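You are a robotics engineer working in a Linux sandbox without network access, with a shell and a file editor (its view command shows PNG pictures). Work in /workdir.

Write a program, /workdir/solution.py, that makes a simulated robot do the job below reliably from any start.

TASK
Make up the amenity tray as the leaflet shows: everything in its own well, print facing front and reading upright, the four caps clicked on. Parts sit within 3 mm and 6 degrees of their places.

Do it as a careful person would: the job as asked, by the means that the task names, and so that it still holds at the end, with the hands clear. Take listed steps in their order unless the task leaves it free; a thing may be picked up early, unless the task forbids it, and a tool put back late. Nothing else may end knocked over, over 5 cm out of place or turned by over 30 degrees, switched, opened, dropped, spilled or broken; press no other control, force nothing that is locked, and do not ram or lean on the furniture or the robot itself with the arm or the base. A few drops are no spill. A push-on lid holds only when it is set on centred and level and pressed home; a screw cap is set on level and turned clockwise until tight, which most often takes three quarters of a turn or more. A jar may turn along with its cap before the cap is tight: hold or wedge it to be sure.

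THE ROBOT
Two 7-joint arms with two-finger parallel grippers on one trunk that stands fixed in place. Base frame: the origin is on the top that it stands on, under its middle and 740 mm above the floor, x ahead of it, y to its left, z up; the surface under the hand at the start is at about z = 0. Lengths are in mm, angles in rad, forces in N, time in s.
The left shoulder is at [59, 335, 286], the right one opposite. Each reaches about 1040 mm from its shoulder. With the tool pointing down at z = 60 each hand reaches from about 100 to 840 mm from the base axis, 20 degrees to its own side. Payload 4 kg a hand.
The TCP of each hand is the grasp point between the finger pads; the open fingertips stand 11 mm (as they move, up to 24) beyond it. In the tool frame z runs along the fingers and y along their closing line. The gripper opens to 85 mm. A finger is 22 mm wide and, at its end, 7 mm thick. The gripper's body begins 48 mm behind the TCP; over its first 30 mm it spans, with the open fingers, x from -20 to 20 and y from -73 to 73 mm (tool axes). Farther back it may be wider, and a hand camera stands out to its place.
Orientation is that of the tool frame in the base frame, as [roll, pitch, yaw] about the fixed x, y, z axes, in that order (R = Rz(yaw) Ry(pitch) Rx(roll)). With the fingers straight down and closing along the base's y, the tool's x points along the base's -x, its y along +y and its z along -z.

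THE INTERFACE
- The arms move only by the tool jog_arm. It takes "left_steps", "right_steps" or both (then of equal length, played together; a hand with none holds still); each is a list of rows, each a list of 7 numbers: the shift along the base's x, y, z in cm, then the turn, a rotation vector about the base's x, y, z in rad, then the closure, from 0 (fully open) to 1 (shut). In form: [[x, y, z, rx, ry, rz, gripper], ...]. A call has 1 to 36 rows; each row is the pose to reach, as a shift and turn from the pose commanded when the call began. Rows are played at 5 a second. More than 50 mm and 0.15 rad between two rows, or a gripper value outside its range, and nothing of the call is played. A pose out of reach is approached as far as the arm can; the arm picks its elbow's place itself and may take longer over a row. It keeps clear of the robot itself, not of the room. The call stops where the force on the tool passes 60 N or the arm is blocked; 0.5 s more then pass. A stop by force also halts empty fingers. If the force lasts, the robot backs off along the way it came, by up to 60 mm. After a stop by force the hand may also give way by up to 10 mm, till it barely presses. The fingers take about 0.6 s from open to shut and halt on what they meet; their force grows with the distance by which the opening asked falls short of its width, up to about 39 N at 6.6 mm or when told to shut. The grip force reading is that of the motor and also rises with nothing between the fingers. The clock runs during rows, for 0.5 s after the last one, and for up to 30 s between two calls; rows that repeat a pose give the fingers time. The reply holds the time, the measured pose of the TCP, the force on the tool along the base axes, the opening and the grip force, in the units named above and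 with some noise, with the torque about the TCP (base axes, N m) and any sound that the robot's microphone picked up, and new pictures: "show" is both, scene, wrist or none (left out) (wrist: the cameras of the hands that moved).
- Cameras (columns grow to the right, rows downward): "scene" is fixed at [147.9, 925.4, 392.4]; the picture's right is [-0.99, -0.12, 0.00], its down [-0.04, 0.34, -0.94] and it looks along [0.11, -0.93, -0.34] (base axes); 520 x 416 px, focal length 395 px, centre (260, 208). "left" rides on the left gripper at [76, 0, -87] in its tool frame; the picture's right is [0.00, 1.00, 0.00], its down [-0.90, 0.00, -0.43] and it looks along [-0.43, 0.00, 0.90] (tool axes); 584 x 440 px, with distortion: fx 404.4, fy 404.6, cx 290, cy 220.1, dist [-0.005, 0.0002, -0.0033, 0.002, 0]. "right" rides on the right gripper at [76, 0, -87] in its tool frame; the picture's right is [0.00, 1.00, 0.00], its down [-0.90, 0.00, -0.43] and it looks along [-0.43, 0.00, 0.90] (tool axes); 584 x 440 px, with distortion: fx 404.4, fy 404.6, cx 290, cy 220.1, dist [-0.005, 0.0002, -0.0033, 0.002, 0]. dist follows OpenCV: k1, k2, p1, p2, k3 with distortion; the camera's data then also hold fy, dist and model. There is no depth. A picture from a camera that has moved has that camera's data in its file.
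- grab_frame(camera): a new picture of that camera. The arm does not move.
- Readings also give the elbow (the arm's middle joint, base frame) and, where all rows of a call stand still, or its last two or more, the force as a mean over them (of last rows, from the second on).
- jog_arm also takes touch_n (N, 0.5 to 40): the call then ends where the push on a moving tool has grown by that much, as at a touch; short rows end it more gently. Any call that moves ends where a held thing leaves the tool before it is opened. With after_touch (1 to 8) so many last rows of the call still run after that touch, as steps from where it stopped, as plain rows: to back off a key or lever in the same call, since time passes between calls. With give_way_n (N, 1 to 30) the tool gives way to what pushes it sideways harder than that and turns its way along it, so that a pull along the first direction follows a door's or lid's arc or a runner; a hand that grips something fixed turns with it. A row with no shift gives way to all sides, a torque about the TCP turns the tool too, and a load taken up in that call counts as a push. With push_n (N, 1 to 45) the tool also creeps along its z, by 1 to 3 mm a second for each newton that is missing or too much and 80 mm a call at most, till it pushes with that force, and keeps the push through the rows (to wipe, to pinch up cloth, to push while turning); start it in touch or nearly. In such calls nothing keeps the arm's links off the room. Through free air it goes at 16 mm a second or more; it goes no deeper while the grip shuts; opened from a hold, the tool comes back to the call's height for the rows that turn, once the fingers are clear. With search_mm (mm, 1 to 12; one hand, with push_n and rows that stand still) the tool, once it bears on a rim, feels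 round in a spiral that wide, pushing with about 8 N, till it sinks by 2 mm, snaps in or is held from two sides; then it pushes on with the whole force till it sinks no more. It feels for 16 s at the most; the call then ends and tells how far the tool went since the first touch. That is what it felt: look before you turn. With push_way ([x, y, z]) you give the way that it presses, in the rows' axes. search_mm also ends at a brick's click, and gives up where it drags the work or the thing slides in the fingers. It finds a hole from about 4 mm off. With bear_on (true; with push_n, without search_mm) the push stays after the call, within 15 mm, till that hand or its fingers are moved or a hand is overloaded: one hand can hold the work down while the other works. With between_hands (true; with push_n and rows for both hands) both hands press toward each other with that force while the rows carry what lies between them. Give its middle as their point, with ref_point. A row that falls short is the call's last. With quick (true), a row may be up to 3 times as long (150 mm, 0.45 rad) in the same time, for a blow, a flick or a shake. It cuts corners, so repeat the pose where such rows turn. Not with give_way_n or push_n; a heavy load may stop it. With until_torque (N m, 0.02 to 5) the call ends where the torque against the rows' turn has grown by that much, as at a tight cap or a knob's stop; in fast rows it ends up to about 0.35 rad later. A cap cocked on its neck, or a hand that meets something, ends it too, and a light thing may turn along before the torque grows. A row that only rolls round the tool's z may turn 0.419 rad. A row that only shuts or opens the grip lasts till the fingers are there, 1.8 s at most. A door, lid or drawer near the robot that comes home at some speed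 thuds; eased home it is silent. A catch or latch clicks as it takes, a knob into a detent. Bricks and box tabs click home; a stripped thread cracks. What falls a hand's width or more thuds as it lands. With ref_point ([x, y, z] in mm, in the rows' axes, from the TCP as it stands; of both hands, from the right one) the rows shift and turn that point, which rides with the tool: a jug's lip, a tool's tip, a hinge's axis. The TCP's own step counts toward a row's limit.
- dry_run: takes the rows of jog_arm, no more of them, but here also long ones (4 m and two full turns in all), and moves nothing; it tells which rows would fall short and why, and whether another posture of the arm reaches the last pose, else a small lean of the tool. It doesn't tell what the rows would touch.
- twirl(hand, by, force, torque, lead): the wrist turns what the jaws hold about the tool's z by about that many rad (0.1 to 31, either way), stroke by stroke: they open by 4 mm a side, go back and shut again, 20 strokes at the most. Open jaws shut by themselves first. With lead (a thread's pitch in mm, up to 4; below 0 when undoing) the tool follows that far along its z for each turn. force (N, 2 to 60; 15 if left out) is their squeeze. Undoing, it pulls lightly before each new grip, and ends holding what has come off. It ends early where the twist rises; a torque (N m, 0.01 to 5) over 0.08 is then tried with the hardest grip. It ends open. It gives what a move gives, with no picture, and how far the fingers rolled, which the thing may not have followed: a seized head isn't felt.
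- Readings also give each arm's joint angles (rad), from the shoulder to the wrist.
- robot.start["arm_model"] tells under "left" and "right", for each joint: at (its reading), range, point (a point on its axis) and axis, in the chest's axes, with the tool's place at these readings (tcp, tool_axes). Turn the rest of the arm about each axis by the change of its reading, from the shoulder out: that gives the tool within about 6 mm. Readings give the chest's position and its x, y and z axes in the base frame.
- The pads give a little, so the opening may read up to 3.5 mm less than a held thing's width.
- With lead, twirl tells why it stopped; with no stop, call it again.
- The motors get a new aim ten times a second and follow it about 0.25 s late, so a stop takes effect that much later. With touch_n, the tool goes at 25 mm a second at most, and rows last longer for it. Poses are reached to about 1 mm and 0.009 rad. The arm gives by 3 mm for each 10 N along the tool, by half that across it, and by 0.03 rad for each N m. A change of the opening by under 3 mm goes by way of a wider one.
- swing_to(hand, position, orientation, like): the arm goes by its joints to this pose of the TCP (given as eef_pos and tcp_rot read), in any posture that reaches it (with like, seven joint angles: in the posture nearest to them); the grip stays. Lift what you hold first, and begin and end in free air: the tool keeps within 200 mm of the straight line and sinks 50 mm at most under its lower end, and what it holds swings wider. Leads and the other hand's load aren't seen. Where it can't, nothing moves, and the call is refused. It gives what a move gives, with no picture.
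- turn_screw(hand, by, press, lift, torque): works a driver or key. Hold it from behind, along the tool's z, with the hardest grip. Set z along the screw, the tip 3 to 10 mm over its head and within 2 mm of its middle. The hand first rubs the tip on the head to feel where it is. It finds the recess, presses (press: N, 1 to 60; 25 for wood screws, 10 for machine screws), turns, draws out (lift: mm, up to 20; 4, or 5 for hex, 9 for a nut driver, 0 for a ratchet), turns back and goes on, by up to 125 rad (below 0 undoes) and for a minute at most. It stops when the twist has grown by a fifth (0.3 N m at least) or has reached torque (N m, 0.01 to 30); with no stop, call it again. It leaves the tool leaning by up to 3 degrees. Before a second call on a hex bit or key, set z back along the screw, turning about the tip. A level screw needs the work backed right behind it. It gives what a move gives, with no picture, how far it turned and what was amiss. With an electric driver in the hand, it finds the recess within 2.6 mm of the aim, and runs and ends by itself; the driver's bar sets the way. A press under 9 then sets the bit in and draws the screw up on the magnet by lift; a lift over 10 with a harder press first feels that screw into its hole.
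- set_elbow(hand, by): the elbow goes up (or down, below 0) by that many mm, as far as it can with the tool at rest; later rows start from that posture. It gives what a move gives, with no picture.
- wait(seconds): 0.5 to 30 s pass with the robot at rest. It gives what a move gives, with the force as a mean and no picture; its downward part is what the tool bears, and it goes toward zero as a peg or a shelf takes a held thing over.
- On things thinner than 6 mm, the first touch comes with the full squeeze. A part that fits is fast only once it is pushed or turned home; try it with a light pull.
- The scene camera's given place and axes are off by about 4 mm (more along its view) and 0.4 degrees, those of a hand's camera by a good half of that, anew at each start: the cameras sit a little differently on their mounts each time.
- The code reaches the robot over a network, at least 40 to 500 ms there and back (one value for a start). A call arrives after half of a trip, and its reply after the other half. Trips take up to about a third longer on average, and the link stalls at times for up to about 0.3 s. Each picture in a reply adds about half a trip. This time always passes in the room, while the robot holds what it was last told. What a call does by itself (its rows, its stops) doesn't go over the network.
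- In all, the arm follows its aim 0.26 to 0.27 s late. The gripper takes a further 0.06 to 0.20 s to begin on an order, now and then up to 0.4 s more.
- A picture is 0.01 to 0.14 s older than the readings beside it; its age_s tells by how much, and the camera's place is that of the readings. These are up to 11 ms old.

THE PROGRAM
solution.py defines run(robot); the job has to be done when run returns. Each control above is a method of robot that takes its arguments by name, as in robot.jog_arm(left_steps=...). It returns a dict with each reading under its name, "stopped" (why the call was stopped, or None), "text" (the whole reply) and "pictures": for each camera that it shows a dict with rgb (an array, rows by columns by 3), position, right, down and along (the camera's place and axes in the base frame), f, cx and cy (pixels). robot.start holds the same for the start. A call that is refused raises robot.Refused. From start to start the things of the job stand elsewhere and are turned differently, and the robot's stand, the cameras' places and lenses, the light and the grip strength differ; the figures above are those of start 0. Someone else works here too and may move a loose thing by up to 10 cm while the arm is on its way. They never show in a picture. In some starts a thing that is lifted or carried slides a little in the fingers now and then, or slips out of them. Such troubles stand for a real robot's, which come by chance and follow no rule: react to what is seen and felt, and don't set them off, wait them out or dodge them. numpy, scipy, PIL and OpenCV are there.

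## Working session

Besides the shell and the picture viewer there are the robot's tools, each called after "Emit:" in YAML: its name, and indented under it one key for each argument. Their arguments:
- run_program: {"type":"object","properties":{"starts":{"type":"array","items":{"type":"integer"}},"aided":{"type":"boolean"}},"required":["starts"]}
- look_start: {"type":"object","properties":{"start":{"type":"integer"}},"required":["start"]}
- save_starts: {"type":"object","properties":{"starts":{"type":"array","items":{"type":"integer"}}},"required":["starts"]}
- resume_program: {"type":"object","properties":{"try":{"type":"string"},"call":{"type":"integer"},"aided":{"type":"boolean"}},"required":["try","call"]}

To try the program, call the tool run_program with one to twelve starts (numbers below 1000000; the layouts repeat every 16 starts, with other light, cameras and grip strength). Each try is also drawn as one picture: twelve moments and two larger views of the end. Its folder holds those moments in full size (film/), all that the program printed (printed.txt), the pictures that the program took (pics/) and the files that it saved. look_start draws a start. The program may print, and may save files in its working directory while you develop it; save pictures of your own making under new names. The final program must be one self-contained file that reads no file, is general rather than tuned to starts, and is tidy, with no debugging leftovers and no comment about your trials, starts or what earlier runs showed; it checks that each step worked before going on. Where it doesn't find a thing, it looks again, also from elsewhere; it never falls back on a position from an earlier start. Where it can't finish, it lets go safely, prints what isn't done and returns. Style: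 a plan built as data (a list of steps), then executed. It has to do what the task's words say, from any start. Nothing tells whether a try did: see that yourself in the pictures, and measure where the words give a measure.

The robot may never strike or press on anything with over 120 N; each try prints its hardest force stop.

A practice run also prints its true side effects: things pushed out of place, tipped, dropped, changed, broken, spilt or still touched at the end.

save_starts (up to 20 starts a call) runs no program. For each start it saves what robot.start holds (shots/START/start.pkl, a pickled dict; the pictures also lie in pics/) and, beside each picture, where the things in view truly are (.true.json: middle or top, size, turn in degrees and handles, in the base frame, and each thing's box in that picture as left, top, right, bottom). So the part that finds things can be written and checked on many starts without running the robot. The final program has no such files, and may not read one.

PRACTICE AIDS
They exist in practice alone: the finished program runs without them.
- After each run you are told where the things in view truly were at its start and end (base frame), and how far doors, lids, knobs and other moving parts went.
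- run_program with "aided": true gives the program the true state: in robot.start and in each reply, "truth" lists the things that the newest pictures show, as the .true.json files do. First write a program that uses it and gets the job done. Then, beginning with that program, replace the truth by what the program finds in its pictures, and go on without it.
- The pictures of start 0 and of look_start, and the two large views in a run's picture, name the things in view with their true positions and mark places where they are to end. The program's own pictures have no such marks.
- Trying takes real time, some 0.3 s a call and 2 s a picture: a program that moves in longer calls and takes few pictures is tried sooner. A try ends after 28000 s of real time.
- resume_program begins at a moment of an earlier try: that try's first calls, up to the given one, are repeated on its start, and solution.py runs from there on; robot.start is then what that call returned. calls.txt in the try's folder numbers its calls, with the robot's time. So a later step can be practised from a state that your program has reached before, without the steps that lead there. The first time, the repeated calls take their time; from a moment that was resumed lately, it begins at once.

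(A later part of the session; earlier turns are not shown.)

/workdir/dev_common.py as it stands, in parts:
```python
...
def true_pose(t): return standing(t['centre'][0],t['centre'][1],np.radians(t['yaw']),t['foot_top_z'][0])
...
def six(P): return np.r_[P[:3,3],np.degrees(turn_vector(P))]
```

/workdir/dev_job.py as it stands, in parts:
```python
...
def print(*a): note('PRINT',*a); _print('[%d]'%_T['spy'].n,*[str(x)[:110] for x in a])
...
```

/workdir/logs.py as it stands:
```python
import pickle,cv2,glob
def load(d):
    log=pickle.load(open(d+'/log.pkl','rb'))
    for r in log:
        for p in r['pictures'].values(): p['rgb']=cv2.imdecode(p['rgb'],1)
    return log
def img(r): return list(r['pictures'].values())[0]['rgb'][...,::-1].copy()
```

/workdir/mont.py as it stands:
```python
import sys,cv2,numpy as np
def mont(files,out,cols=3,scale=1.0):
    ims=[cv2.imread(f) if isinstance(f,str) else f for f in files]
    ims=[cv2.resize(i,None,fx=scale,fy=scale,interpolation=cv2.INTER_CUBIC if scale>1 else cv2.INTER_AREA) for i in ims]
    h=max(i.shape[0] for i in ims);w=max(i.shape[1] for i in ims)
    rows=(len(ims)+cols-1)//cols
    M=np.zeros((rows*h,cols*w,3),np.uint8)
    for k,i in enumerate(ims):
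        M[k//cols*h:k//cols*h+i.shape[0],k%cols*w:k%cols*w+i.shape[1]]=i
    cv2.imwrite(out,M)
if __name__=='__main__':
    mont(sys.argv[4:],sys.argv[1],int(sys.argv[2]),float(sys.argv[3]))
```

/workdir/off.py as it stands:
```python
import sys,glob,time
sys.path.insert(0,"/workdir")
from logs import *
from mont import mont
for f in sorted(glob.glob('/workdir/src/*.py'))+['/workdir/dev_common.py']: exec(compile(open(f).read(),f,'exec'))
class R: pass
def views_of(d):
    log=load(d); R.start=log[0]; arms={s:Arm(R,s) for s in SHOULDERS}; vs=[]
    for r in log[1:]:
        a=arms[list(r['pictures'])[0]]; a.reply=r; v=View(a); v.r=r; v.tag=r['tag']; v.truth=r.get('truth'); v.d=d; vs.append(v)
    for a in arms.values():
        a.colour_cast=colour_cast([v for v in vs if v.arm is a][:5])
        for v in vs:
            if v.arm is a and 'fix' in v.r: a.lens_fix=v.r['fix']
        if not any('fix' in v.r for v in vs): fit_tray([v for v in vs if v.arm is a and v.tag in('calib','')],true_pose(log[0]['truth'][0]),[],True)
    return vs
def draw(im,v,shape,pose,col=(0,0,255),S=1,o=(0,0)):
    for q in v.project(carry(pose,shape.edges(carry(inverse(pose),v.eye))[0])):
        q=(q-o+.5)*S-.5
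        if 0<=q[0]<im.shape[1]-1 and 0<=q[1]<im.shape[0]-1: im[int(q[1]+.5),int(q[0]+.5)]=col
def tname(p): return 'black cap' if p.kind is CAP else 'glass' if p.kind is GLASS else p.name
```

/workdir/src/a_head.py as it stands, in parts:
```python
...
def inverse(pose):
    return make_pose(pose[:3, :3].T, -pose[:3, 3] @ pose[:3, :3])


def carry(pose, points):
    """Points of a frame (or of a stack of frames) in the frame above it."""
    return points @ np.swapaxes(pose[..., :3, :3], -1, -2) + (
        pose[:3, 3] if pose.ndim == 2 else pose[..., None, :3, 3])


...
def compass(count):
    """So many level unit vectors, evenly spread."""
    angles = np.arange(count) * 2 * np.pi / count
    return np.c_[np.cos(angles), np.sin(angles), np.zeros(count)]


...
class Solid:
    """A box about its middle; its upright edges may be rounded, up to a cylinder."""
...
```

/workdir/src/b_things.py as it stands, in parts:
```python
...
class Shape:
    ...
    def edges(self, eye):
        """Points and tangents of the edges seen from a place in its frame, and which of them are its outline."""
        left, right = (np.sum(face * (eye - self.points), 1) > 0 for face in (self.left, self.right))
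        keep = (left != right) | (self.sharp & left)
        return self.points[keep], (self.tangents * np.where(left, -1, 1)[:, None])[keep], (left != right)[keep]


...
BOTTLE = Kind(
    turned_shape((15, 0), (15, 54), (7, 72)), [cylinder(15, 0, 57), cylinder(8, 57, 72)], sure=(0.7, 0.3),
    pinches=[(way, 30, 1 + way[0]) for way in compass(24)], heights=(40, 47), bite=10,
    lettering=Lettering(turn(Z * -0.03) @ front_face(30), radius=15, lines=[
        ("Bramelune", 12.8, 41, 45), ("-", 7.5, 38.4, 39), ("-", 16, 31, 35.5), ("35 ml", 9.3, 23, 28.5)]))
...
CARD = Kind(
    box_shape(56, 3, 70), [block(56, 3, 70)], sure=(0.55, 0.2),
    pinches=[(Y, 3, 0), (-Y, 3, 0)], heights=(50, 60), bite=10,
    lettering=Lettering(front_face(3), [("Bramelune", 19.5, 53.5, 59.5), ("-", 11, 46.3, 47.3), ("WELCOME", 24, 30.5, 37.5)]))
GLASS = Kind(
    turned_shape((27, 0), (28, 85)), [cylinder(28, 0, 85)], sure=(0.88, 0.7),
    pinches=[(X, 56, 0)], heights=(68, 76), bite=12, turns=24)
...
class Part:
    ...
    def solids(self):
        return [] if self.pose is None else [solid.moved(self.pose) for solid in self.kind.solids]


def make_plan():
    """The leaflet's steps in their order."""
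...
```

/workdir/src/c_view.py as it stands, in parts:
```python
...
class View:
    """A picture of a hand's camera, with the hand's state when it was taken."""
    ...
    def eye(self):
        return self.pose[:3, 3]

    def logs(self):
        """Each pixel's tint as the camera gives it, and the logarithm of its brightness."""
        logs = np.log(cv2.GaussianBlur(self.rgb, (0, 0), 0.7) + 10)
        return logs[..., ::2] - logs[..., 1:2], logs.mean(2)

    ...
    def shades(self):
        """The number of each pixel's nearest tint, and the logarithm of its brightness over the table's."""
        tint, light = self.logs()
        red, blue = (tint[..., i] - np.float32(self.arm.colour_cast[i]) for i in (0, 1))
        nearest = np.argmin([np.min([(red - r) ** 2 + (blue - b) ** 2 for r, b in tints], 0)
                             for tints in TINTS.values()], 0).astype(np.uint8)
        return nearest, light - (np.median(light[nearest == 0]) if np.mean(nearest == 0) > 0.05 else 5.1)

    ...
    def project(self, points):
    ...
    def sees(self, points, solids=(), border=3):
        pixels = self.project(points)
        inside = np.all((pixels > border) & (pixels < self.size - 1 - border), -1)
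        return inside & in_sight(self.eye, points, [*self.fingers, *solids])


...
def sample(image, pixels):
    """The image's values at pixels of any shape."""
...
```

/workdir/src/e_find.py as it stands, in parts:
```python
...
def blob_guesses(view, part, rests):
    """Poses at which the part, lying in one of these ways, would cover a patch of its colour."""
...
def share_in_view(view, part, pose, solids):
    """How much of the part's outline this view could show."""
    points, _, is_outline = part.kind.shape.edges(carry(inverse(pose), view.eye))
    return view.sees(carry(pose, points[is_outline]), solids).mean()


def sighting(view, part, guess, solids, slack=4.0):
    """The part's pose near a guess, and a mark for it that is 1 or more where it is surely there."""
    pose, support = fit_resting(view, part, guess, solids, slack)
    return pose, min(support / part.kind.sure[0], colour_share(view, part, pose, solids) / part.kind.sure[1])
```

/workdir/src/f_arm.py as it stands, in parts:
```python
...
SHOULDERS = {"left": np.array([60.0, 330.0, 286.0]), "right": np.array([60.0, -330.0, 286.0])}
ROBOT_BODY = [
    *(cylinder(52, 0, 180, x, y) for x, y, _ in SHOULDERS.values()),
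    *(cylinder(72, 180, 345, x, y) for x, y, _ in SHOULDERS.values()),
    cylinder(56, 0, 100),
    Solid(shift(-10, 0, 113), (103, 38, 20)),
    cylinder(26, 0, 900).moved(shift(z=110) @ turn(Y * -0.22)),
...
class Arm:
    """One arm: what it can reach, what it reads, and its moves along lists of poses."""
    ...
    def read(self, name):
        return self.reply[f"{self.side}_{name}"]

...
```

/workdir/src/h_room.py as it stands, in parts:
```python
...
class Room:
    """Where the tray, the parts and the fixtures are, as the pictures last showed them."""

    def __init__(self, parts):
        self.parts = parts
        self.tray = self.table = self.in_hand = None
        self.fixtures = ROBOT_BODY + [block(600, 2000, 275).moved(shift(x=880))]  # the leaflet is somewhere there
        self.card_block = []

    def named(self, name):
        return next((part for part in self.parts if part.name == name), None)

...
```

```bash
cd /workdir && cut -c1-190 runs/009_start0/trace.txt | sed 's/  */ /g; s/the force on the tool changed by as much as w/touch/'
```

```text
 38 13 tray [ 0.67 -1.19 1.19] 0.95
 48 17 tray [-1.12 -1.66 0.1 ] 0.94
 48 17 survey [array([-0.05, -1.87, -4.89, -0.05, 0.18, 0.14]), array([-1.43, -0.32, 2.18, -0.21, 0.26, 0.08])] [341.1 -39.96 -81.21] missing []
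 48 17 ===== shampoo t=73.9
 51 18 sight [515.84 311.5 0. 0. 0. 0. ] moved [0.27 0.35 0. ] mark 1.13 sup 0.79 TRUE-EST [ 0.2 -0.5 0. ] yaw 110.0 tilt 0
 51 18 print [ 0. 0. 57.] 0.17 TRUE-EST [ 0.2 -0.5 0. ] yaw 53.0 tilt 0
 54 19 sight [515.41 310.45 0. 0. 0. 137.51] moved [-0.39 1.06 0. ] mark 1.12 sup 0.82 TRUE-EST [0.6 0.5 0. ] yaw -27.5 tilt 0
 54 19 print [ 0. 0. -29.5] 0.59 TRUE-EST [0.6 0.5 0. ] yaw 2.0 tilt 0
 57 20 sight [515.36 310.77 0. 0. 0. 108.01] moved [ 0.32 -0.05 0. ] mark 1.12 sup 0.79 TRUE-EST [0.6 0.2 0. ] yaw 2.0 tilt 0
 57 20 print [0. 0. 2.] 0.61 TRUE-EST [0.6 0.2 0. ] yaw -0.0 tilt 0
 57 20 hold ('left', 30, array([ 515.36, 310.77, 53.54, -0. , -0. , -159.99]), array([ 0. , 0. , 53.54, 0. , 0. , 90. ]))
 59 21 sight [515.7 310.77 0. 0. 0. 110.01] moved [-0.11 -0.31 0. ] mark 1.17 sup 0.82 TRUE-EST [0.3 0.2 0. ] yaw -0.0 tilt 0
 67 22 load [-0.02 0.03 -2.08 -0.02 -0.31 0. ] sup 0.75 w 30.00 TRUE-EST [-0.5 -0.3 0.7] yaw -0.7 tilt 1
 67 22 tray [ 0.13 -0.17 0.02] 0.92
 71 22 move {'touch_n': 3} [ 0.14 0.9 -0.88 -0.24 0.13 -0.12] w 30.00 touch {'clock': 113.6}
 77 24 tray [0. 0.36 0.03] 0.92
 77 24 sight [372.53 136.47 6. 0. 0. -81.16] moved [ 0.37 -0.01 0. ] mark 1.25 sup 0.92 TRUE-EST [ 0.5 -0.5 0. ] yaw -0.8 tilt 0
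 77 24 print [0. 0. 0.5] 0.59 TRUE-EST [ 0.5 -0.5 0. ] yaw -1.3 tilt 0
 77 24 ===== conditioner t=119.3
 80 25 sight [354.28 256.86 0. 0. 0. 0. ] moved [-0.48 0.14 0. ] mark 1.14 sup 0.80 TRUE-EST [ 0.7 -0.9 -0. ] yaw 151.0 tilt 0
 80 25 print [ 0. 0. 59.] 0.01 TRUE-EST [ 0.7 -0.9 -0. ] yaw 92.0 tilt 0
 83 26 sight [353.97 256.77 0. 0. 0. 137.51] moved [0.17 0.27 0. ] mark 1.17 sup 0.82 TRUE-EST [ 1. -0.8 -0. ] yaw 13.5 tilt 0
 83 26 print [ 0. 0. 13.5] 0.50 TRUE-EST [ 1. -0.8 -0. ] yaw -0.0 tilt 0
 83 26 hold ('left', 30, array([353.97, 256.77, 53.54, 0. , 0. , -58.99]), array([ 0. , 0. , 53.54, 0. , 0. , 150. ]))
 85 27 sight [354.28 255.75 0. 0. 0. 151.01] moved [-0.76 0.74 0. ] mark 1.29 sup 0.90 TRUE-EST [ 0.7 0.2 -0. ] yaw -0.0 tilt 0
 92 28 load [-0.99 -0.1 -0.1 0.21 0.52 0. ] sup 0.83 w 29.50 TRUE-EST [ 0.1 -0.5 0.2] yaw 0.1 tilt 0
 92 28 tray [-0.12 -0.19 -0.08] 0.95
 97 28 move {'touch_n': 3} [0.13 0.95 0.3 0.01 0.11 0.25] w 29.50 touch {'clock': 155.7}
 103 30 tray [0.13 0.03 0.03] 0.92
 103 30 sight [380.17 90.47 6. 0. 0. -81.21] moved [0.94 0.52 0. ] mark 1.36 sup 0.95 TRUE-EST [-0.2 -0.5 0. ] yaw 0.2 tilt 0
 103 30 print [0. 0. 1.] 0.49 TRUE-EST [-0.2 -0.5 0. ] yaw -0.8 tilt 0
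 103 30 ===== bath gel t=163.0
 106 31 sight [441.57 364.42 0. 0. 0. 0. ] moved [-0.47 0.02 0. ] mark 1.11 sup 0.78 TRUE-EST [ 0.4 -1.4 0. ] yaw 28.0 tilt 0
 106 31 print [ 0. 0. 29.] 0.68 TRUE-EST [ 0.4 -1.4 0. ] yaw -1.0 tilt 0
 109 32 sight [441.3 364.12 0. 0. 0. 29. ] moved [-0.39 -0.13 0. ] mark 1.14 sup 0.80 TRUE-EST [ 0.7 -1.1 0. ] yaw -1.0 tilt 0
 109 32 print [ 0. 0. -2.5] 0.63 TRUE-EST [ 0.7 -1.1 0. ] yaw 1.5 tilt 0
 109 32 hold ('left', 30, array([441.3 , 364.12, 53.54, 0. , 0. , 176.5 ]), array([ 0. , 0. , 53.54, 0. , 0. , 150. ]))
 111 33 sight [441.02 363.64 0. 0. 0. 26.5 ] moved [-0.46 -0.31 0. ] mark 1.18 sup 0.83 TRUE-EST [ 1. -0.6 0. ] yaw 1.5 tilt 0
 118 34 load [-0.05 -0.34 -1.03 -0.18 -0.33 0. ] sup 0.78 w 30.00 TRUE-EST [-0.1 -1.3 0.7] yaw 1.2 tilt 0
 118 34 tray [-0.25 0.07 -0.05] 0.96
 122 34 move {'touch_n': 3} [ 0.01 0.17 -1.03 -0.09 -0.12 0.05] w 30.00 touch {'clock': 192.8}
 128 36 tray [-0.11 -0.24 0.04] 0.92
 128 36 sight [386.38 45.09 6. 0. 0. -81.21] moved [ 1.08 -0.12 0. ] mark 1.31 sup 0.92 TRUE-EST [ 0.6 -0.1 0. ] yaw 1.2 tilt 0
 128 36 print [0. 0. 1.5] 0.60 TRUE-EST [ 0.6 -0.1 0. ] yaw -0.3 tilt 0
 128 36 ===== body lotion t=200.1
 131 37 sight [506.96 148.58 0. 0. 0. 0. ] moved [-0.99 -0.2 0. ] mark 1.26 sup 0.88 TRUE-EST [ 1. -0.6 0. ] yaw -101.0 tilt 0
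 131 37 print [ 0. 0. -57.] 0.29 TRUE-EST [ 1. -0.6 0. ] yaw -44.0 tilt 0
 134 38 sight [507.58 148.61 0. 0. 0. -57. ] moved [0.31 0.53 0. ] mark 1.30 sup 0.91 TRUE-EST [ 0.4 -0.6 0. ] yaw -44.0 tilt 0
 134 38 print [ 0. 0. -45.] 0.72 TRUE-EST [ 0.4 -0.6 0. ] yaw 1.0 tilt 0
 137 39 sight [ 507.58 147.7 0. -0. -0. -102. ] moved [0.9 0.2 0. ] mark 1.35 sup 0.95 TRUE-EST [0.4 0.3 0. ] yaw 1.0 tilt 0
 137 39 print [0. 0. 2.] 0.77 TRUE-EST [0.4 0.3 0. ] yaw -1.0 tilt 0
 137 39 hold ('left', 30, array([507.58, 147.7 , 53.54, 0. , 0. , 50. ]), array([ 0. , 0. , 53.54, 0. , 0. , 150. ]))
 139 40 sight [ 507.21 148.25 0. -0. -0. -100. ] moved [-0.48 -0.47 0. ] mark 1.29 sup 0.90 TRUE-EST [ 0.8 -0.2 0. ] yaw -1.0 tilt 0
 148 41 load [-1. -0.14 0.17 0.14 0.47 0. ] sup 0.88 w 29.60 TRUE-EST [ 0.1 -1.1 -0.2] yaw -0.3 tilt 0
 148 41 tray [0.11 0.06 0.07] 0.96
 153 41 move {'touch_n': 3} [ 0.08 0.2 0.16 0.31 -0.22 0.06] w 29.60 touch {'clock': 234.4}
 159 43 tray [ 0.15 -0.2 -0.09] 0.92
 159 43 sight [393.1 -0.38 6. 0. 0. -81.24] moved [ 0.77 -0.29 0. ] mark 1.28 sup 0.90 TRUE-EST [0.9 0.4 0. ] yaw 0.2 tilt 0
 159 43 print [0. 0. 0.] 0.66 TRUE-EST [0.9 0.4 0. ] yaw 0.2 tilt 0
 159 43 ===== cap of the shampoo t=241.5
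 159 43 hold ('left', 23, array([428.61, 225.7 , 26.51, 0. , 0. , 15. ]), array([ 0. , 0. , 26.51, 0. , 0. , 135. ]))
 161 44 sight [429.23 226.79 0. 0. 0. 0. ] moved [0.61 1.09 0. ] mark 1.11 sup 1.00 TRUE-EST [0.8 0.2 0.5] yaw 87.0 tilt 0
 169 45 load [-1.6 1.18 -3.38 -0.45 -0.45 -0. ] sup 1.00 w 22.20 TRUE-EST [-0.5 -1.5 2.6] yaw -153.3 tilt 0
 169 45 tray [-0.34 0.43 0.02] 0.93
 174 45 move {'touch_n': 3} [-0.43 0.16 -1.25 -0.11 0.19 0.01] w 22.20 touch {'clock': 262.1}
 175 45 move {'push_n': 28} [ 0.71 1.59 -3.15 0.26 0.14 0.01] w 22.20 {'clock': 264.3, 'heard': 'snap'}
 178 46 tray [ 0.12 -0.01 0.01] 0.91
 178 46 sight [372.89 136.43 68. 0. 0. -80.71] moved [0.36 0.26 0. ] mark 0.86 sup 0.78 TRUE-EST [ 0.1 -0.4 -0.5] yaw -152.3 tilt 0
 178 46 ===== cap of the conditioner t=269.3
 178 46 hold ('left', 23, array([365.68, 385.77, 26.51, 0. , 0. , 60. ]), array([ 0. , 0. , 26.51, 0. , 0. , 150. ]))
 180 47 sight [365.84 385.77 0. 0. 0. 0. ] moved [0.16 0.01 0. ] mark 1.11 sup 1.00 TRUE-EST [-123.8 -110.8 0.5] yaw 89.0 tilt 0
 188 48 load [-1.97 0.33 -2.29 -0.01 -0.01 0. ] sup 1.00 w 22.90 TRUE-EST [ -8. 44.3 -21.6] yaw -153.0 tilt 0
 188 48 tray [-0.22 -0.36 0.05] 0.90
 194 48 move {'push_n': 28} [ 0.16 1.1 -3.68 0.22 0.32 0.15] w 22.90 {'clock': 292.0, 'heard': 'snap'}
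 197 49 tray [ 0.21 0.19 -0.04] 0.93
 197 49 sight [379.89 90.77 68. 0. 0. -80.19] moved [ 0. -0.14 0. ] mark 0.93 sup 0.84 TRUE-EST [-6.9 45.2 -0.5] yaw -152.8 tilt 0
 197 49 ===== cap of the bath gel t=297.2
 197 49 hold ('left', 23, array([240.1 , 332.32, 26.83, 35.16, -14.56, 131.21]), array([ 8.66, -5. , 26.83, 39. , -10.45, 145.55]))
 199 50 sight [232.58 339.78 0. 0. 0. 0. ] moved [-0.44 0.38 0. ] mark 0.97 sup 0.88 TRUE-EST [ 9.4 -64.8 0.5] yaw 89.0 tilt 0
 206 51 load [ 0.82 -0.86 0.41 -1.54 -2.66 0. ] sup 0.90 w 22.40 TRUE-EST [-10.6 93.9 -24.6] yaw -153.2 tilt 0
 206 51 tray [-0.22 0.18 0.05] 0.94
 210 51 move {'touch_n': 3} [-1.49 0.46 2.06 0.11 0.03 -0.12] w 22.40 touch {'clock': 318.5}
 211 51 move {'push_n': 28} [ 0.79 0.9 -0.56 0.51 0.26 -0.05] w 22.40 {'clock': 320.7, 'heard': 'snap'}
 214 52 tray [ 0.48 -0.05 -0.04] 0.96
 214 52 sight [386.29 45.22 68. 0. 0. -79.69] moved [-0.41 -0.27 0. ] mark 0.83 sup 0.75 TRUE-EST [-13.3 90.8 -0.5] yaw -153.3 tilt 0
 214 52 ===== cap of the body lotion t=326.2
 214 52 hold ('right', 23, array([240.69, 274.75, 26.51, -0. , -0. , -90. ]), array([ 0. , 0. , 26.51, 0. , 0. , -0. ]))
 218 53 sight [243.33 274.2 0. 0. 0. 0. ] moved [ 2.64 -0.55 0. ] mark 1.08 sup 0.97 TRUE-EST [-1.3 0.8 0.5] yaw 89.0 tilt 0
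 225 54 load [ 1.75 0.81 -2.2 -0. 0.96 0. ] sup 1.00 w 22.80 TRUE-EST [-0.7 2.3 2.3] yaw 178.4 tilt 0
 225 54 tray [ 0.83 1.22 -0.17] 0.94
 230 54 move {'touch_n': 3} [-1.81 0.54 7.53 -0.04 0.33 -0.04] w 22.80 touch {'clock': 352.8}
 231 54 move {'push_n': 8, 'search_mm': 3} [ 0.49 -0.4 -2.56 -0.04 0.1 -0.04] w 22.80 it sank and bears again, or is held from two {'clock': 356.8, ' first touch': [-1.1, -2.0, -9.7],
 234 55 tray [-0.38 0.17 0.02] 0.97
 234 55 sight [394.73 -0.76 68. 0. 0. -81.34] moved [ 0.06 -0.28 0. ] mark 1.01 sup 0.91 TRUE-EST [-0.7 0.8 -0.5] yaw 178.3 tilt 0
 234 55 ===== welcome card t=361.1
 234 55 hold ('right', 3, array([ 506.27, -186.66, 67.15, 0. , 0. , -74.13]), array([ 0. , 0. , 64.15, 0. , 0. , 0. ]))
 236 56 sight [ 511.97 -188.35 3. 0. 0. -73.17] moved [3.18 5.02 0.95] mark 0.78 sup 0.43 TRUE-EST [-8. -0.7 0. ] yaw -13.8 tilt 0
 236 56 PRINT welcome card: it is no longer where it was
 239 57 sight [ 502.15 -190.38 3. 0. 0. -78.82] moved [ 2.45 -4.99 -4.69] mark 1.52 sup 0.83 TRUE-EST [1.9 1.4 0. ] yaw -8.2 tilt 0
 239 57 hold ('right', 3, array([ 502.15, -190.38, 67.15, 0. , 0. , -78.82]), array([ 0. , 0. , 64.15, 0. , 0. , 180. ]))
 241 58 sight [ 506.14 -187.54 3. 0. 0. 96.7 ] moved [ 2.01 -4.46 -4.48] mark 0.90 sup 0.50 TRUE-EST [-2.1 -1.5 0. ] yaw 176.3 tilt 0
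 251 58 move {'show': 'wrist'} [127.73 64.31 100.8 -0.07 0.05 152.73] w 0.00 the held thing left the tool; the commanded p {'clock': 385.0}
 251 58 PRINT welcome card: stopped in row 7 (right hand): the held thing left the tool; the commanded pose is now the measured one
```

View /workdir/runs/009_start0/film.png

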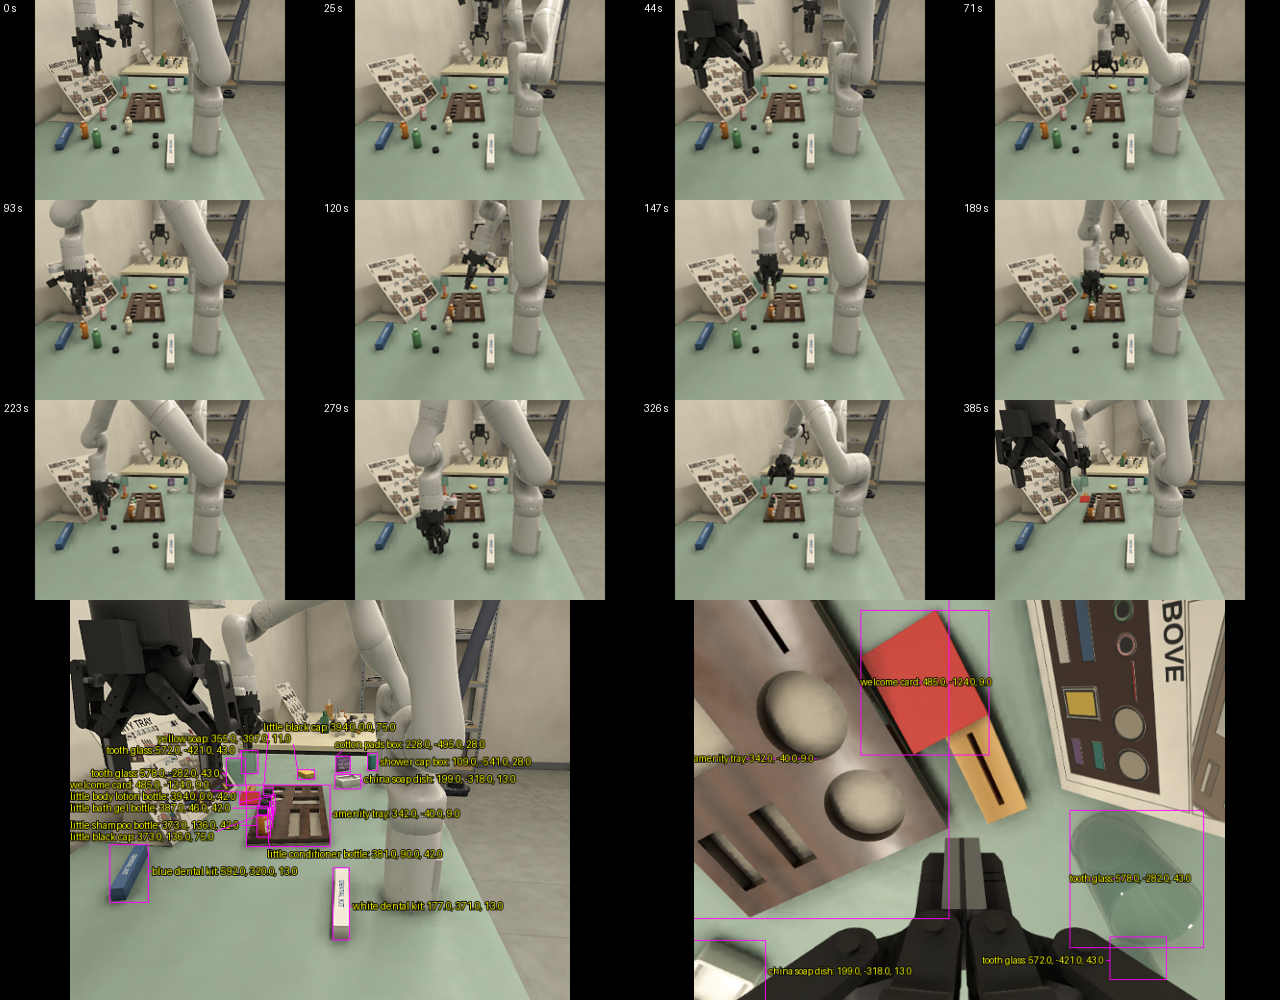

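```bash
cd /workdir && cat >> off.py <<'E'
def job_views(d,idx=None):
    log=pickle.load(open(d+'/log.pkl','rb')); R.start=log[0]; vs={}
    for i,r in enumerate(log[1:]):
        if idx is not None and not (idx(r) if callable(idx) else i in idx): continue
        for p in r['pictures'].values(): p['rgb']=cv2.imdecode(p['rgb'],1)
        side=list(r['pictures'])[0]; a=Arm(R,side); a.reply=r
        last=[q for q in log[1:] if side in q['pictures'] and 'fix' in q][-1]; a.lens_fix=last['fix']; a.colour_cast=last['cast']
        v=View(a); v.r=r; v.tag=r['tag']; v.truth=r.get('truth') or []; v.d=d; v.i=i; vs[i]=v
        k=r if r.get('table') is not None else next((q for q in log[i+1:] if q.get('table') is not None),last)
        room=v.room=Room(make_plan()); room.tray=k['tray']; room.table=k['table']; room.fixtures=[Solid(*s) for s in k['fixtures']]
        for p in room.parts: p.pose=k['poses'].get(p.name); p.placed=p.name in k['placed']
        room.in_hand=room.named(k['in_hand']); v.held=k['held']
    return vs
def tru(v,p):
    return [true_pose(t) for t in v.truth if tname(p) in t['name']]
def crop(v,p,poses,R=80,S=3,c=None):
    c=v.project(carry(poses[0],p.kind.shape.middle) if c is None else c); o=np.clip(c.astype(int)-R,0,v.size-2*R)
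    im=cv2.resize(img(v.r)[o[1]:o[1]+2*R,o[0]:o[0]+2*R],None,fx=S,fy=S,interpolation=cv2.INTER_CUBIC)
    for pose,col in zip(poses,[(255,0,0),(0,255,0),(0,255,255),(255,0,255)]):
        for q in v.project(carry(pose,p.kind.shape.edges(carry(inverse(pose),v.eye))[0])): cv2.circle(im,tuple(np.round((q-o+.5)*S-.5).astype(int)),1,col,-1)
    cv2.putText(im,'%s %d'%(v.d[5:],v.i),(3,14),0,.5,(0,255,255),1)
    return im
E
cat > tr.sh <<'E'
#!/bin/bash
# tr.sh dir [from [to]] : compact trace
awk -v a=${2:-0} -v b=${3:-99999} '$1>=a && $1<=b' /workdir/runs/$1/trace.txt | sed 's/  */ /g; s/the force on the tool changed by as much as w/touch/; s/array//g; s/\[ /[/g; s/ \]/]/g; s/ ,/,/g; s/-0\. /0 /g; s/ 0\. / 0 /g; s/ 0\. / 0 /g' | cut -c1-200
E
chmod +x tr.sh; ./tr.sh 009_start1 240; tail -3 runs/009_start0/calls.txt | cut -c1-700
cat > /tmp/a.py <<'E'
exec(open('off.py').read())
ims=[]
vs=job_views('runs/009_start0',[55,56,57,58])
for i,v in vs.items():
    p=v.room.named('welcome card'); ims.append(crop(v,p,tru(v,p)+[p.pose]))
vs=job_views('runs/009_start4',range(10))
for i,v in vs.items():
    p=v.room.named('shampoo')
    for t in tru(v,p):
        sol=v.room.solids(p)
        print(i,share_in_view(v,p,t,sol),sighting(v,p,t,sol)[1],[six(g) for g in blob_guesses(v,p,[np.eye(4)])]); ims.append(crop(v,p,[t]))
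v=list(job_views('runs/009_start1',lambda r:r['tag']=='white dental kit').values())[-1]; ims.append(cv2.resize(img(v.r),(480,362)))
mont(ims,'v/m.png',4)
E
python3 /tmp/a.py
```

```text
 241 56 load [2.48 -0.54 -2.15 0.01 -0.49 0.12] sup 0.98 w 2.60 TRUE-EST [0.4 0.2 2.] yaw -0.3 tilt 0
 241 56 tray [0.32 -0.55 0.05] 0.84
 245 56 move {'touch_n': 3} [-0.55 -0.54 9.41 0.21 0.37 0.13] w 2.60 touch {'clock': 459.8}
 246 56 move {'push_n': 8, 'search_mm': 3} [3.1 0.05 -2.3 -1.57 -0.66 0.08] w 2.60 it sank and bears again, or is held from two {'clock': 466.4, ' first touch': [1.5, -2.9, -11.4]}
 249 57 tray [0.14 0.39 -0.06] 0.93
 249 57 sight [405.7 -71.38 6. 0 0 -97.83] moved [0.97 -0.03 -0.09] mark 1.65 sup 0.91 TRUE-EST [0.3 -1.6 0.] yaw -0.2 tilt 0
 249 57 print [0. 0 0.] 0.00 TRUE-EST [0.3 -1.6 0.] yaw -0.2 tilt 0
 249 57 ===== left glass t=471.8
 249 57 hold ('right', 56, ([339.98, -560.09, 75.8, -0., -0., -105.]), ([0., 0., 75.8, 0., 0., -0.]))
 251 58 sight [339.36 -559.69 0 0 0 0.] moved [-0.62 0.4 0.] mark 1.14 sup 1.00 TRUE-EST [-0.4 -1.3 0.5] yaw -2.0 tilt 0
 261 59 load [-0.56 -0.15 0.23 0.2 0 -0.01] sup 0.85 w 54.30 TRUE-EST [0.6 -2. -0.7] yaw 102.8 tilt 0
 261 59 tray [0.06 -0.16 0.03] 0.89
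 265 59 move {'touch_n': 3} [-0.22 -0.19 0.43 -0.18 0.11 -0.08] w 54.30 touch {'clock': 501.0}
 268 60 tray [-0.24 0.07 -0.01] 0.85
 268 60 sight [381.81 -132.86 6. 0 0 -97.72] moved [0.3 0.62 0.] mark 0.61 sup 0.86 TRUE-EST [0.2 -1.1 0.5] yaw 102.7 tilt 0
 268 60 ===== right glass t=505.4
 268 60 hold ('right', 56, ([600.49, -425.11, 75.8, -0., -0., -135.]), ([0., 0., 75.8, 0., 0., -0.]))
 270 61 sight [600.08 -425.01 0 0 0 0.] moved [-0.41 0.1 0.] mark 1.11 sup 0.98 TRUE-EST [-0.1 -1. 0.5] yaw 69.0 tilt 0
 277 62 load [-0.7 -0.01 -0.56 0.14 0.33 -0.] sup 0.78 w 54.40 TRUE-EST [0 -1.2 -0.3] yaw -155.4 tilt 0
 277 62 tray [0.33 0.07 -0.02] 0.92
 281 62 move {'touch_n': 3} [-0.35 -0.31 5.44 0.17 -0.01 -0.27] w 54.40 touch {'clock': 528.6}
 282 62 move {'push_n': 8, 'search_mm': 3} [-0.97 1.18 5.34 0.05 -0.01 2.53] w 54.40 {'clock': 546.0, ' first touch': [1.5, 0.3, -0.1]}
 285 63 load [-0.97 -0.04 -4.75 0.03 0.51 -0.] sup 0.79 w 54.40 TRUE-EST [0.2 -1.9 -0.6] yaw -154.7 tilt 0
 285 63 tray [-0.05 0.01 0.] 0.94
 289 63 move {'touch_n': 3} [-0.2 0.83 0.99 -0.04 -0.19 -0.05] w 54.40 touch {'clock': 555.5}
 292 64 tray [-0.18 0.19 -0.02] 0.87
 292 64 sight [372.23 -204.99 6. 0 0 -97.75] moved [0.93 0.64 0.] mark 0.73 sup 0.90 TRUE-EST [-0.2 -1. 0.5] yaw -154.2 tilt 0
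 292 64 ===== blue dental kit t=560.5
 297 65 sight [361.3 490.67 0 0 0 14.92] moved [0.93 0.38 -0.21] mark 1.51 sup 0.95 TRUE-EST [-0.3 0.3 -0.] yaw -179.9 tilt 0
 297 65 print [0. 0 180.] 0.69 TRUE-EST [-0.3 0.3 -0.] yaw 0.1 tilt 0
 297 65 hold ('left', 24, ([375.79, 494.53, 43.95, -0., -0., -165.08]), ([-15., 0., 43.95, 0., 0., 0.]))
 299 66 sight [361.39 490.35 0 0 0 -165.14] moved [-0.01 0.33 -0.06] mark 1.29 sup 0.86 TRUE-EST [-0.4 0.6 -0.] yaw 0.1 tilt 0
 305 67 load [0.7 -0.7 -0.63 -0.03 0.67 -0.06] sup 0.63 w 21.70 TRUE-EST [1.4 0.9 0.7] yaw 0.1 tilt 0
 305 67 tray [2.3 0.67 0.12] 0.96
 310 67 move {'touch_n': 3} [-1.03 -0.72 0.53 -0.12 0.1 0.08] w 21.70 touch {'clock': 592.5}
 313 68 tray [0.15 0.12 -0.03] 0.88
 313 68 sight [345.73 57.18 6. 0 0 -97.71] moved [-0.74 0.39 -0.05] mark 1.44 sup 0.72 TRUE-EST [-0.7 0.8 0.] yaw -0.3 tilt 0
 313 68 print [0. 0 0.] 0.72 TRUE-EST [-0.7 0.8 0.] yaw -0.3 tilt 0
 313 68 ===== white dental kit t=597.6
 316 69 sight [539.52 339.2 0 0 0 95.04] moved [-0.04 0.24 0.2] mark 1.00 sup 0.99 TRUE-EST [-0.5 0.8 0.] yaw -0.0 tilt 0
 316 69 print [0. 0 0.] 0.75 TRUE-EST [-0.5 0.8 0.] yaw -0.0 tilt 0
 316 69 hold ('left', 24, ([538.21, 354.14, 38.45, 0., 0., -84.96]), ([15., 0., 38.45, 0., 0., 180.]))
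 318 70 sight [539.81 338.41 0 0 0 94.8] moved [-0.81 -0.22 -0.24] mark 1.88 sup 0.95 TRUE-EST [-0.8 1.6 0.] yaw 0.2 tilt 0
 325 71 load [1.52 0.49 -3. 0 -0.17 0.02] sup 1.00 w 23.10 TRUE-EST [-0.6 0.2 3.2] yaw -0.4 tilt 0
 325 71 PRINT white dental kit: the tray is not where it was
249 383.1 s jog_arm
250 383.1 s dry_run
251 385.0 s jog_arm
0 0.0 0.0 []
1 0.0 0.0 []
2 0.0 0.0 []
3 0.0 0.0 []
4 1.0 0.9622421394400045 []
5 0.0 0.0 []
6 0.0 0.0 []
7 0.0 0.0 []
8 0.0 0.0 []
9 1.0 1.2359037853422619 []
```

View /workdir/v/m.png

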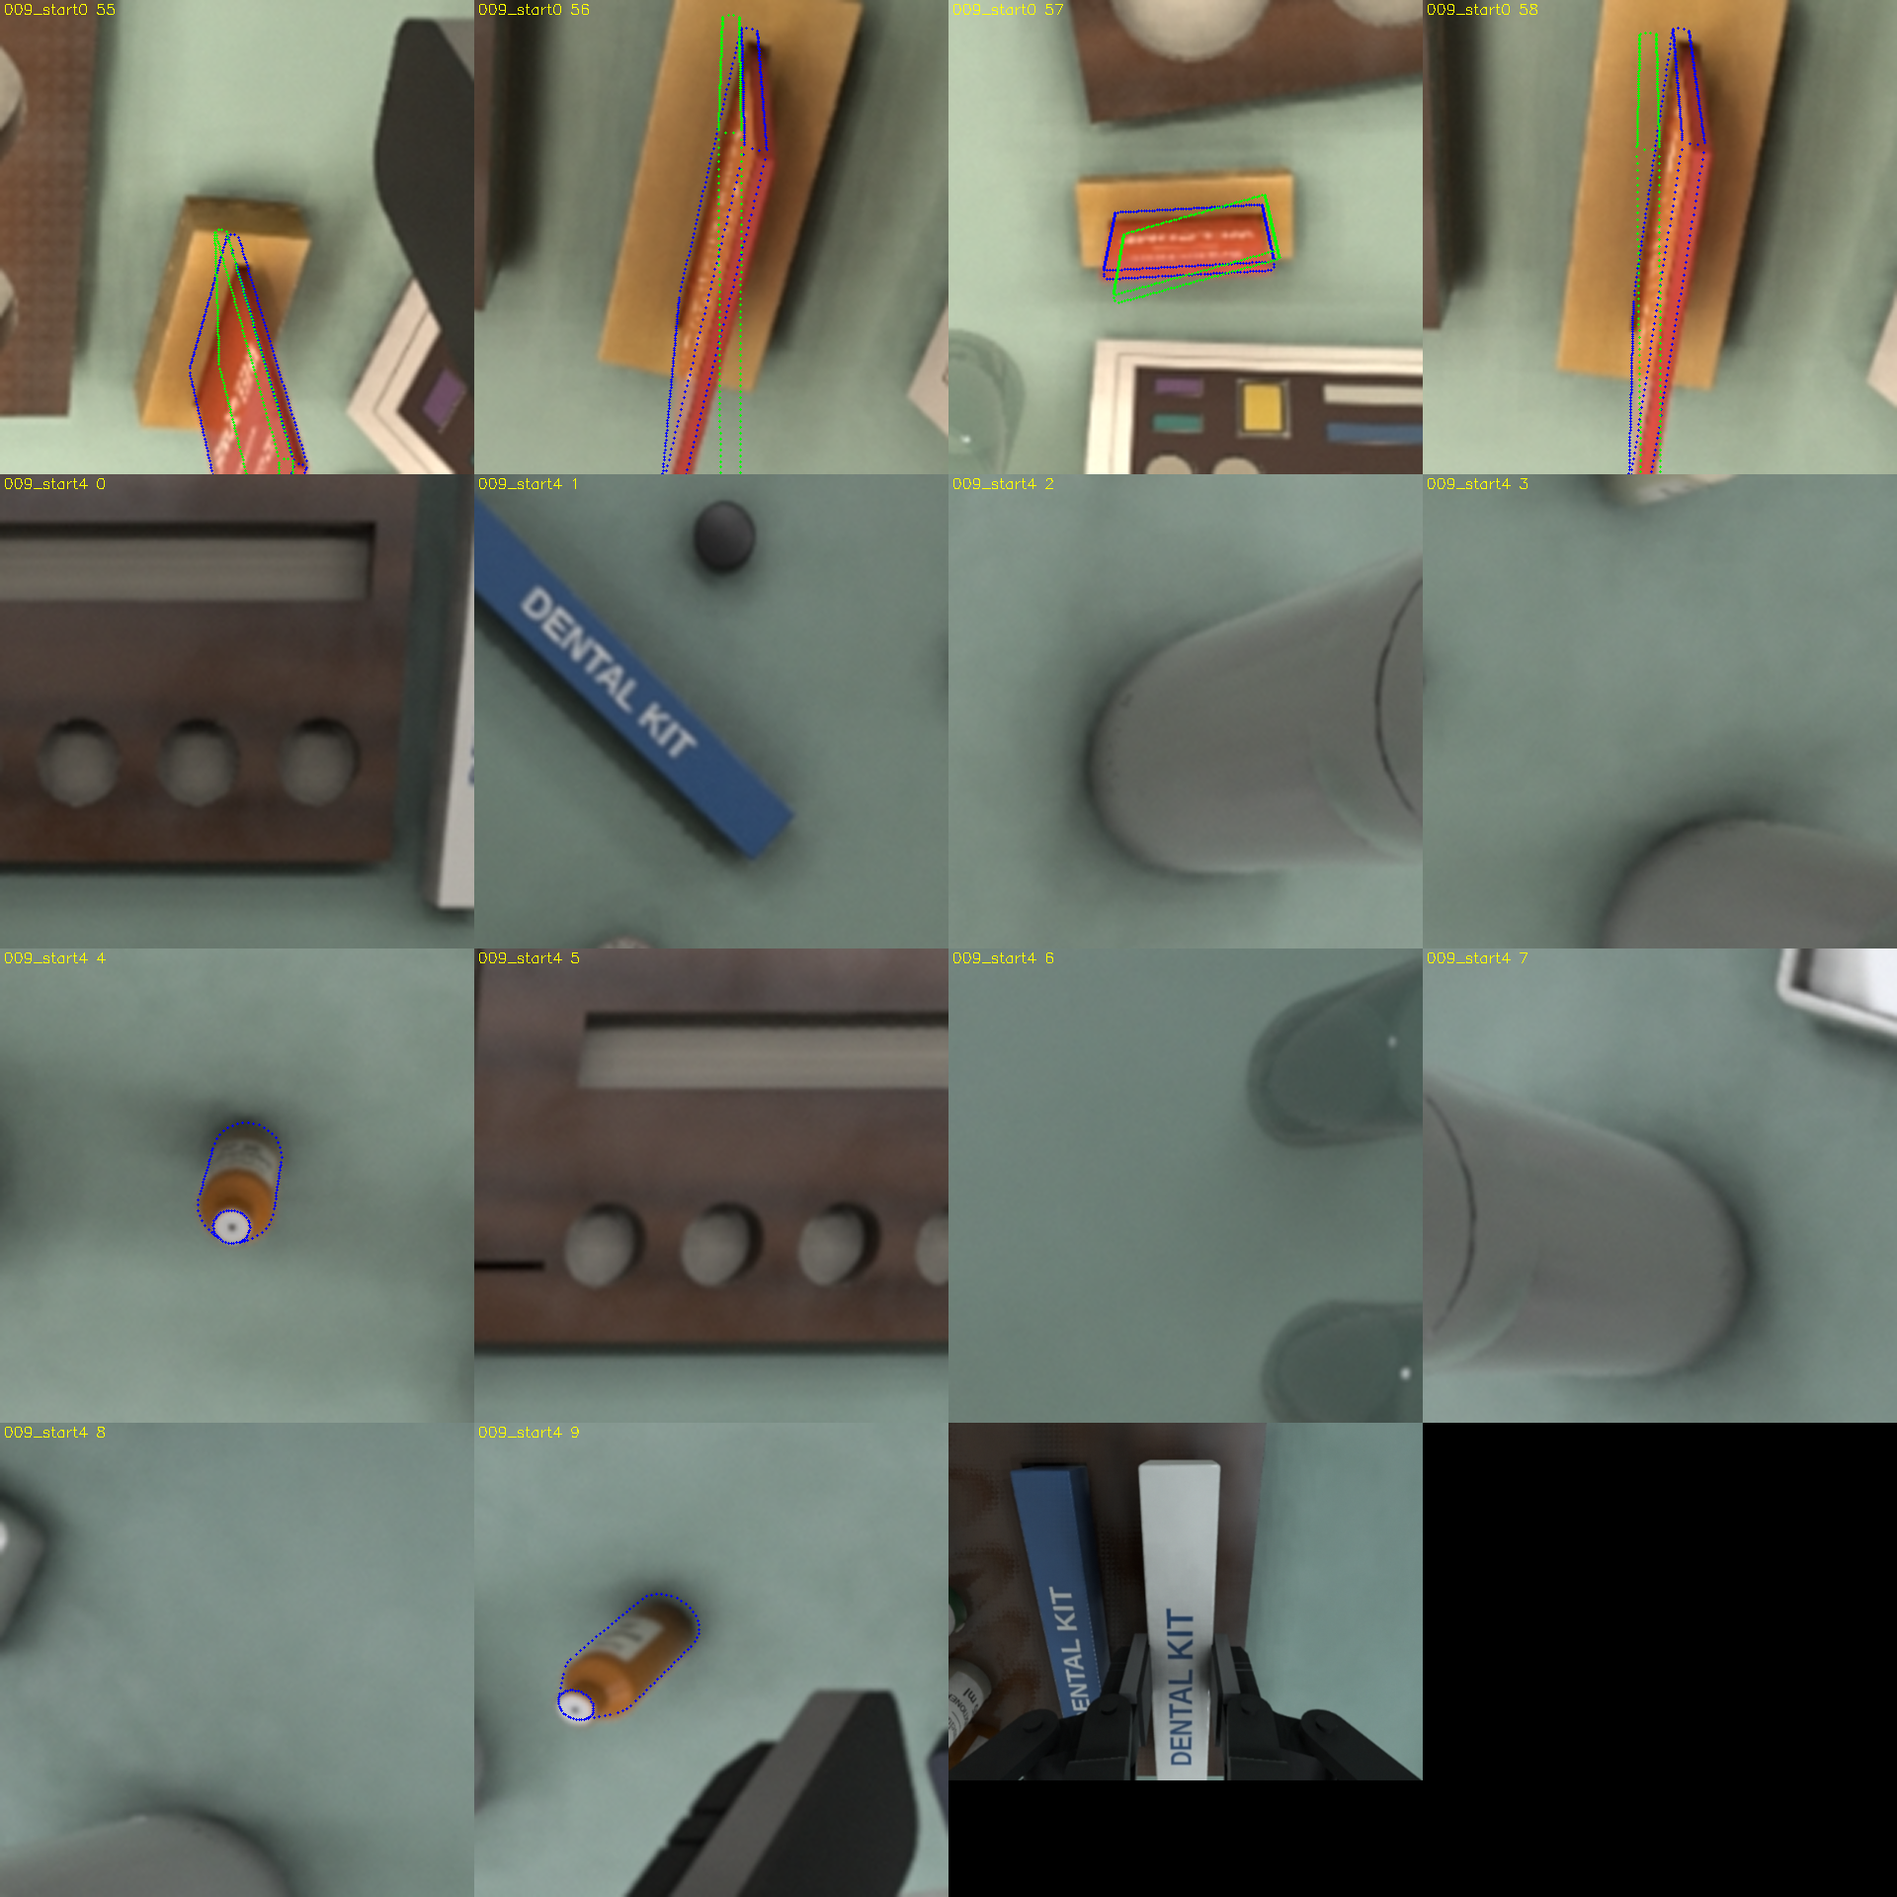

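```bash
cd /workdir && cat > /tmp/a.py <<'E'
exec(open('off.py').read())
import collections
def stats(d,vs):
  for side in SHOULDERS:
    sv=[v for v in vs if v.arm.side==side]; out=collections.defaultdict(list)
    for v in sv:
        tint,light=v.logs(); tint=tint-v.arm.colour_cast
        for p in make_plan():
            if p.kind in (GLASS,): continue
            for t in tru(v,p):
                if t[2,3]>7: continue
                S=p.kind.shape.size
                pts=compass(12)*12+Z*57 if p.kind is BOTTLE else compass(12)*(S*.35)+Z*S[2] if p.kind is not CARD else np.array([[x,0,z] for x in(-20,0,20) for z in (22,65)])
                if v.sees(carry(t,pts),ROBOT_BODY).all(): out[p.colour].append(np.median(sample(np.dstack([tint,v.shades[1]]).astype('f'),v.project(carry(t,pts))),0))
    print(d[5:],side[0],np.round(100*sv[0].arm.colour_cast).astype(int),int(np.exp(np.median(sv[1].logs()[1]))),' '.join('%s%s'%(k[:2],','.join('%d'%x for x in np.round(100*np.median(out[k],0))[:3 if k in('white','black') else 2])) for k in sorted(out)))
for d in sorted(glob.glob('runs/009*')): stats(d,list(job_views(d,range(18)).values()))
for d in sorted(glob.glob('runs/007*')): stats(d,views_of(d))
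E
python3 /tmp/a.py
```

```text
009_start0 l [ 3 -8] 153 bl-1,0,-76 bl-30,31 cr1,-10 gr-40,-33 or39,-62 pi25,1 wh-4,5,41
009_start0 r [ 5 -8] 171 bl-3,-2,-54 pi22,1 pu16,29 re86,-25 te-44,1 wh-5,4,24 ye3,-53
009_start1 l [-6  1] 148 bl0,1,-95 bl-28,30 cr3,-10 gr-37,-30 or44,-68 pi29,2 re63,-34 wh1,-2,35
009_start1 r [ 2 -1] 144 bl-2,1,-51 gr-37,-30 pi27,1 pu19,33 re87,-24 te-55,-1 wh-1,-1,23 ye11,-60
009_start4 l [ 0 -2] 117 bl0,2,-66 bl-35,35 cr3,-10 gr-32,-29 or42,-62 pi29,2 re76,-21 wh1,-1,37
009_start4 r [0 1] 127 cr3,-12 gr-31,-27 or39,-55 pu18,32 re62,-29 te-48,1 wh0,-1,45 ye12,-64
007_start0 l [ 3 -8] 139 bl-2,-1,-98 bl-31,31 cr1,-10 gr-37,-31 or40,-63 pi25,1 wh-4,5,39
007_start0 r [ 5 -8] 169 bl-3,-2,-64 pi22,1 pu16,29 re87,-28 te-44,1 wh-3,1,22 ye1,-53
007_start10 l [-4 -1] 122 bl0,1,-71 bl-29,31 cr3,-10 gr-38,-32 or42,-65 pi29,1 wh1,-2,23
007_start10 r [-2 -2] 141 bl-1,1,-62 bl-30,32 cr2,-10 gr-37,-31 or42,-68 pi26,1 pu21,35 re72,-34 te-49,0 wh1,-2,30 ye13,-63
007_start12 l [  8 -10] 139 bl-1,2,-66 bl-30,32 cr1,-10 gr-38,-32 or44,-75 pi29,2 re71,-30 te-55,0 wh0,-2,30 ye11,-59
007_start12 r [ 2 -7] 131 pu18,32 re90,-25 te-56,0 wh0,-2,19 ye11,-59
007_start15 l [ 6 -7] 127 bl-1,1,-80 gr-35,-30 or42,-63 pi29,2 wh1,-1,34
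007_start15 r [ 0 -1] 130 bl-3,0,-92 bl-36,34 cr2,-11 or41,-61 pu20,34 re77,-19 te-46,0 wh0,-2,21 ye12,-61
007_start7 l [-7  6] 128 bl-1,2,-71 bl-29,31 cr4,-10 gr-35,-30 or44,-66 pi30,2 re87,-29 wh2,-2,42
007_start7 r [-3  4] 131 bl-2,1,-72 gr-34,-29 pu20,34 re91,-21 te-49,1 wh1,-2,42 ye13,-58
```

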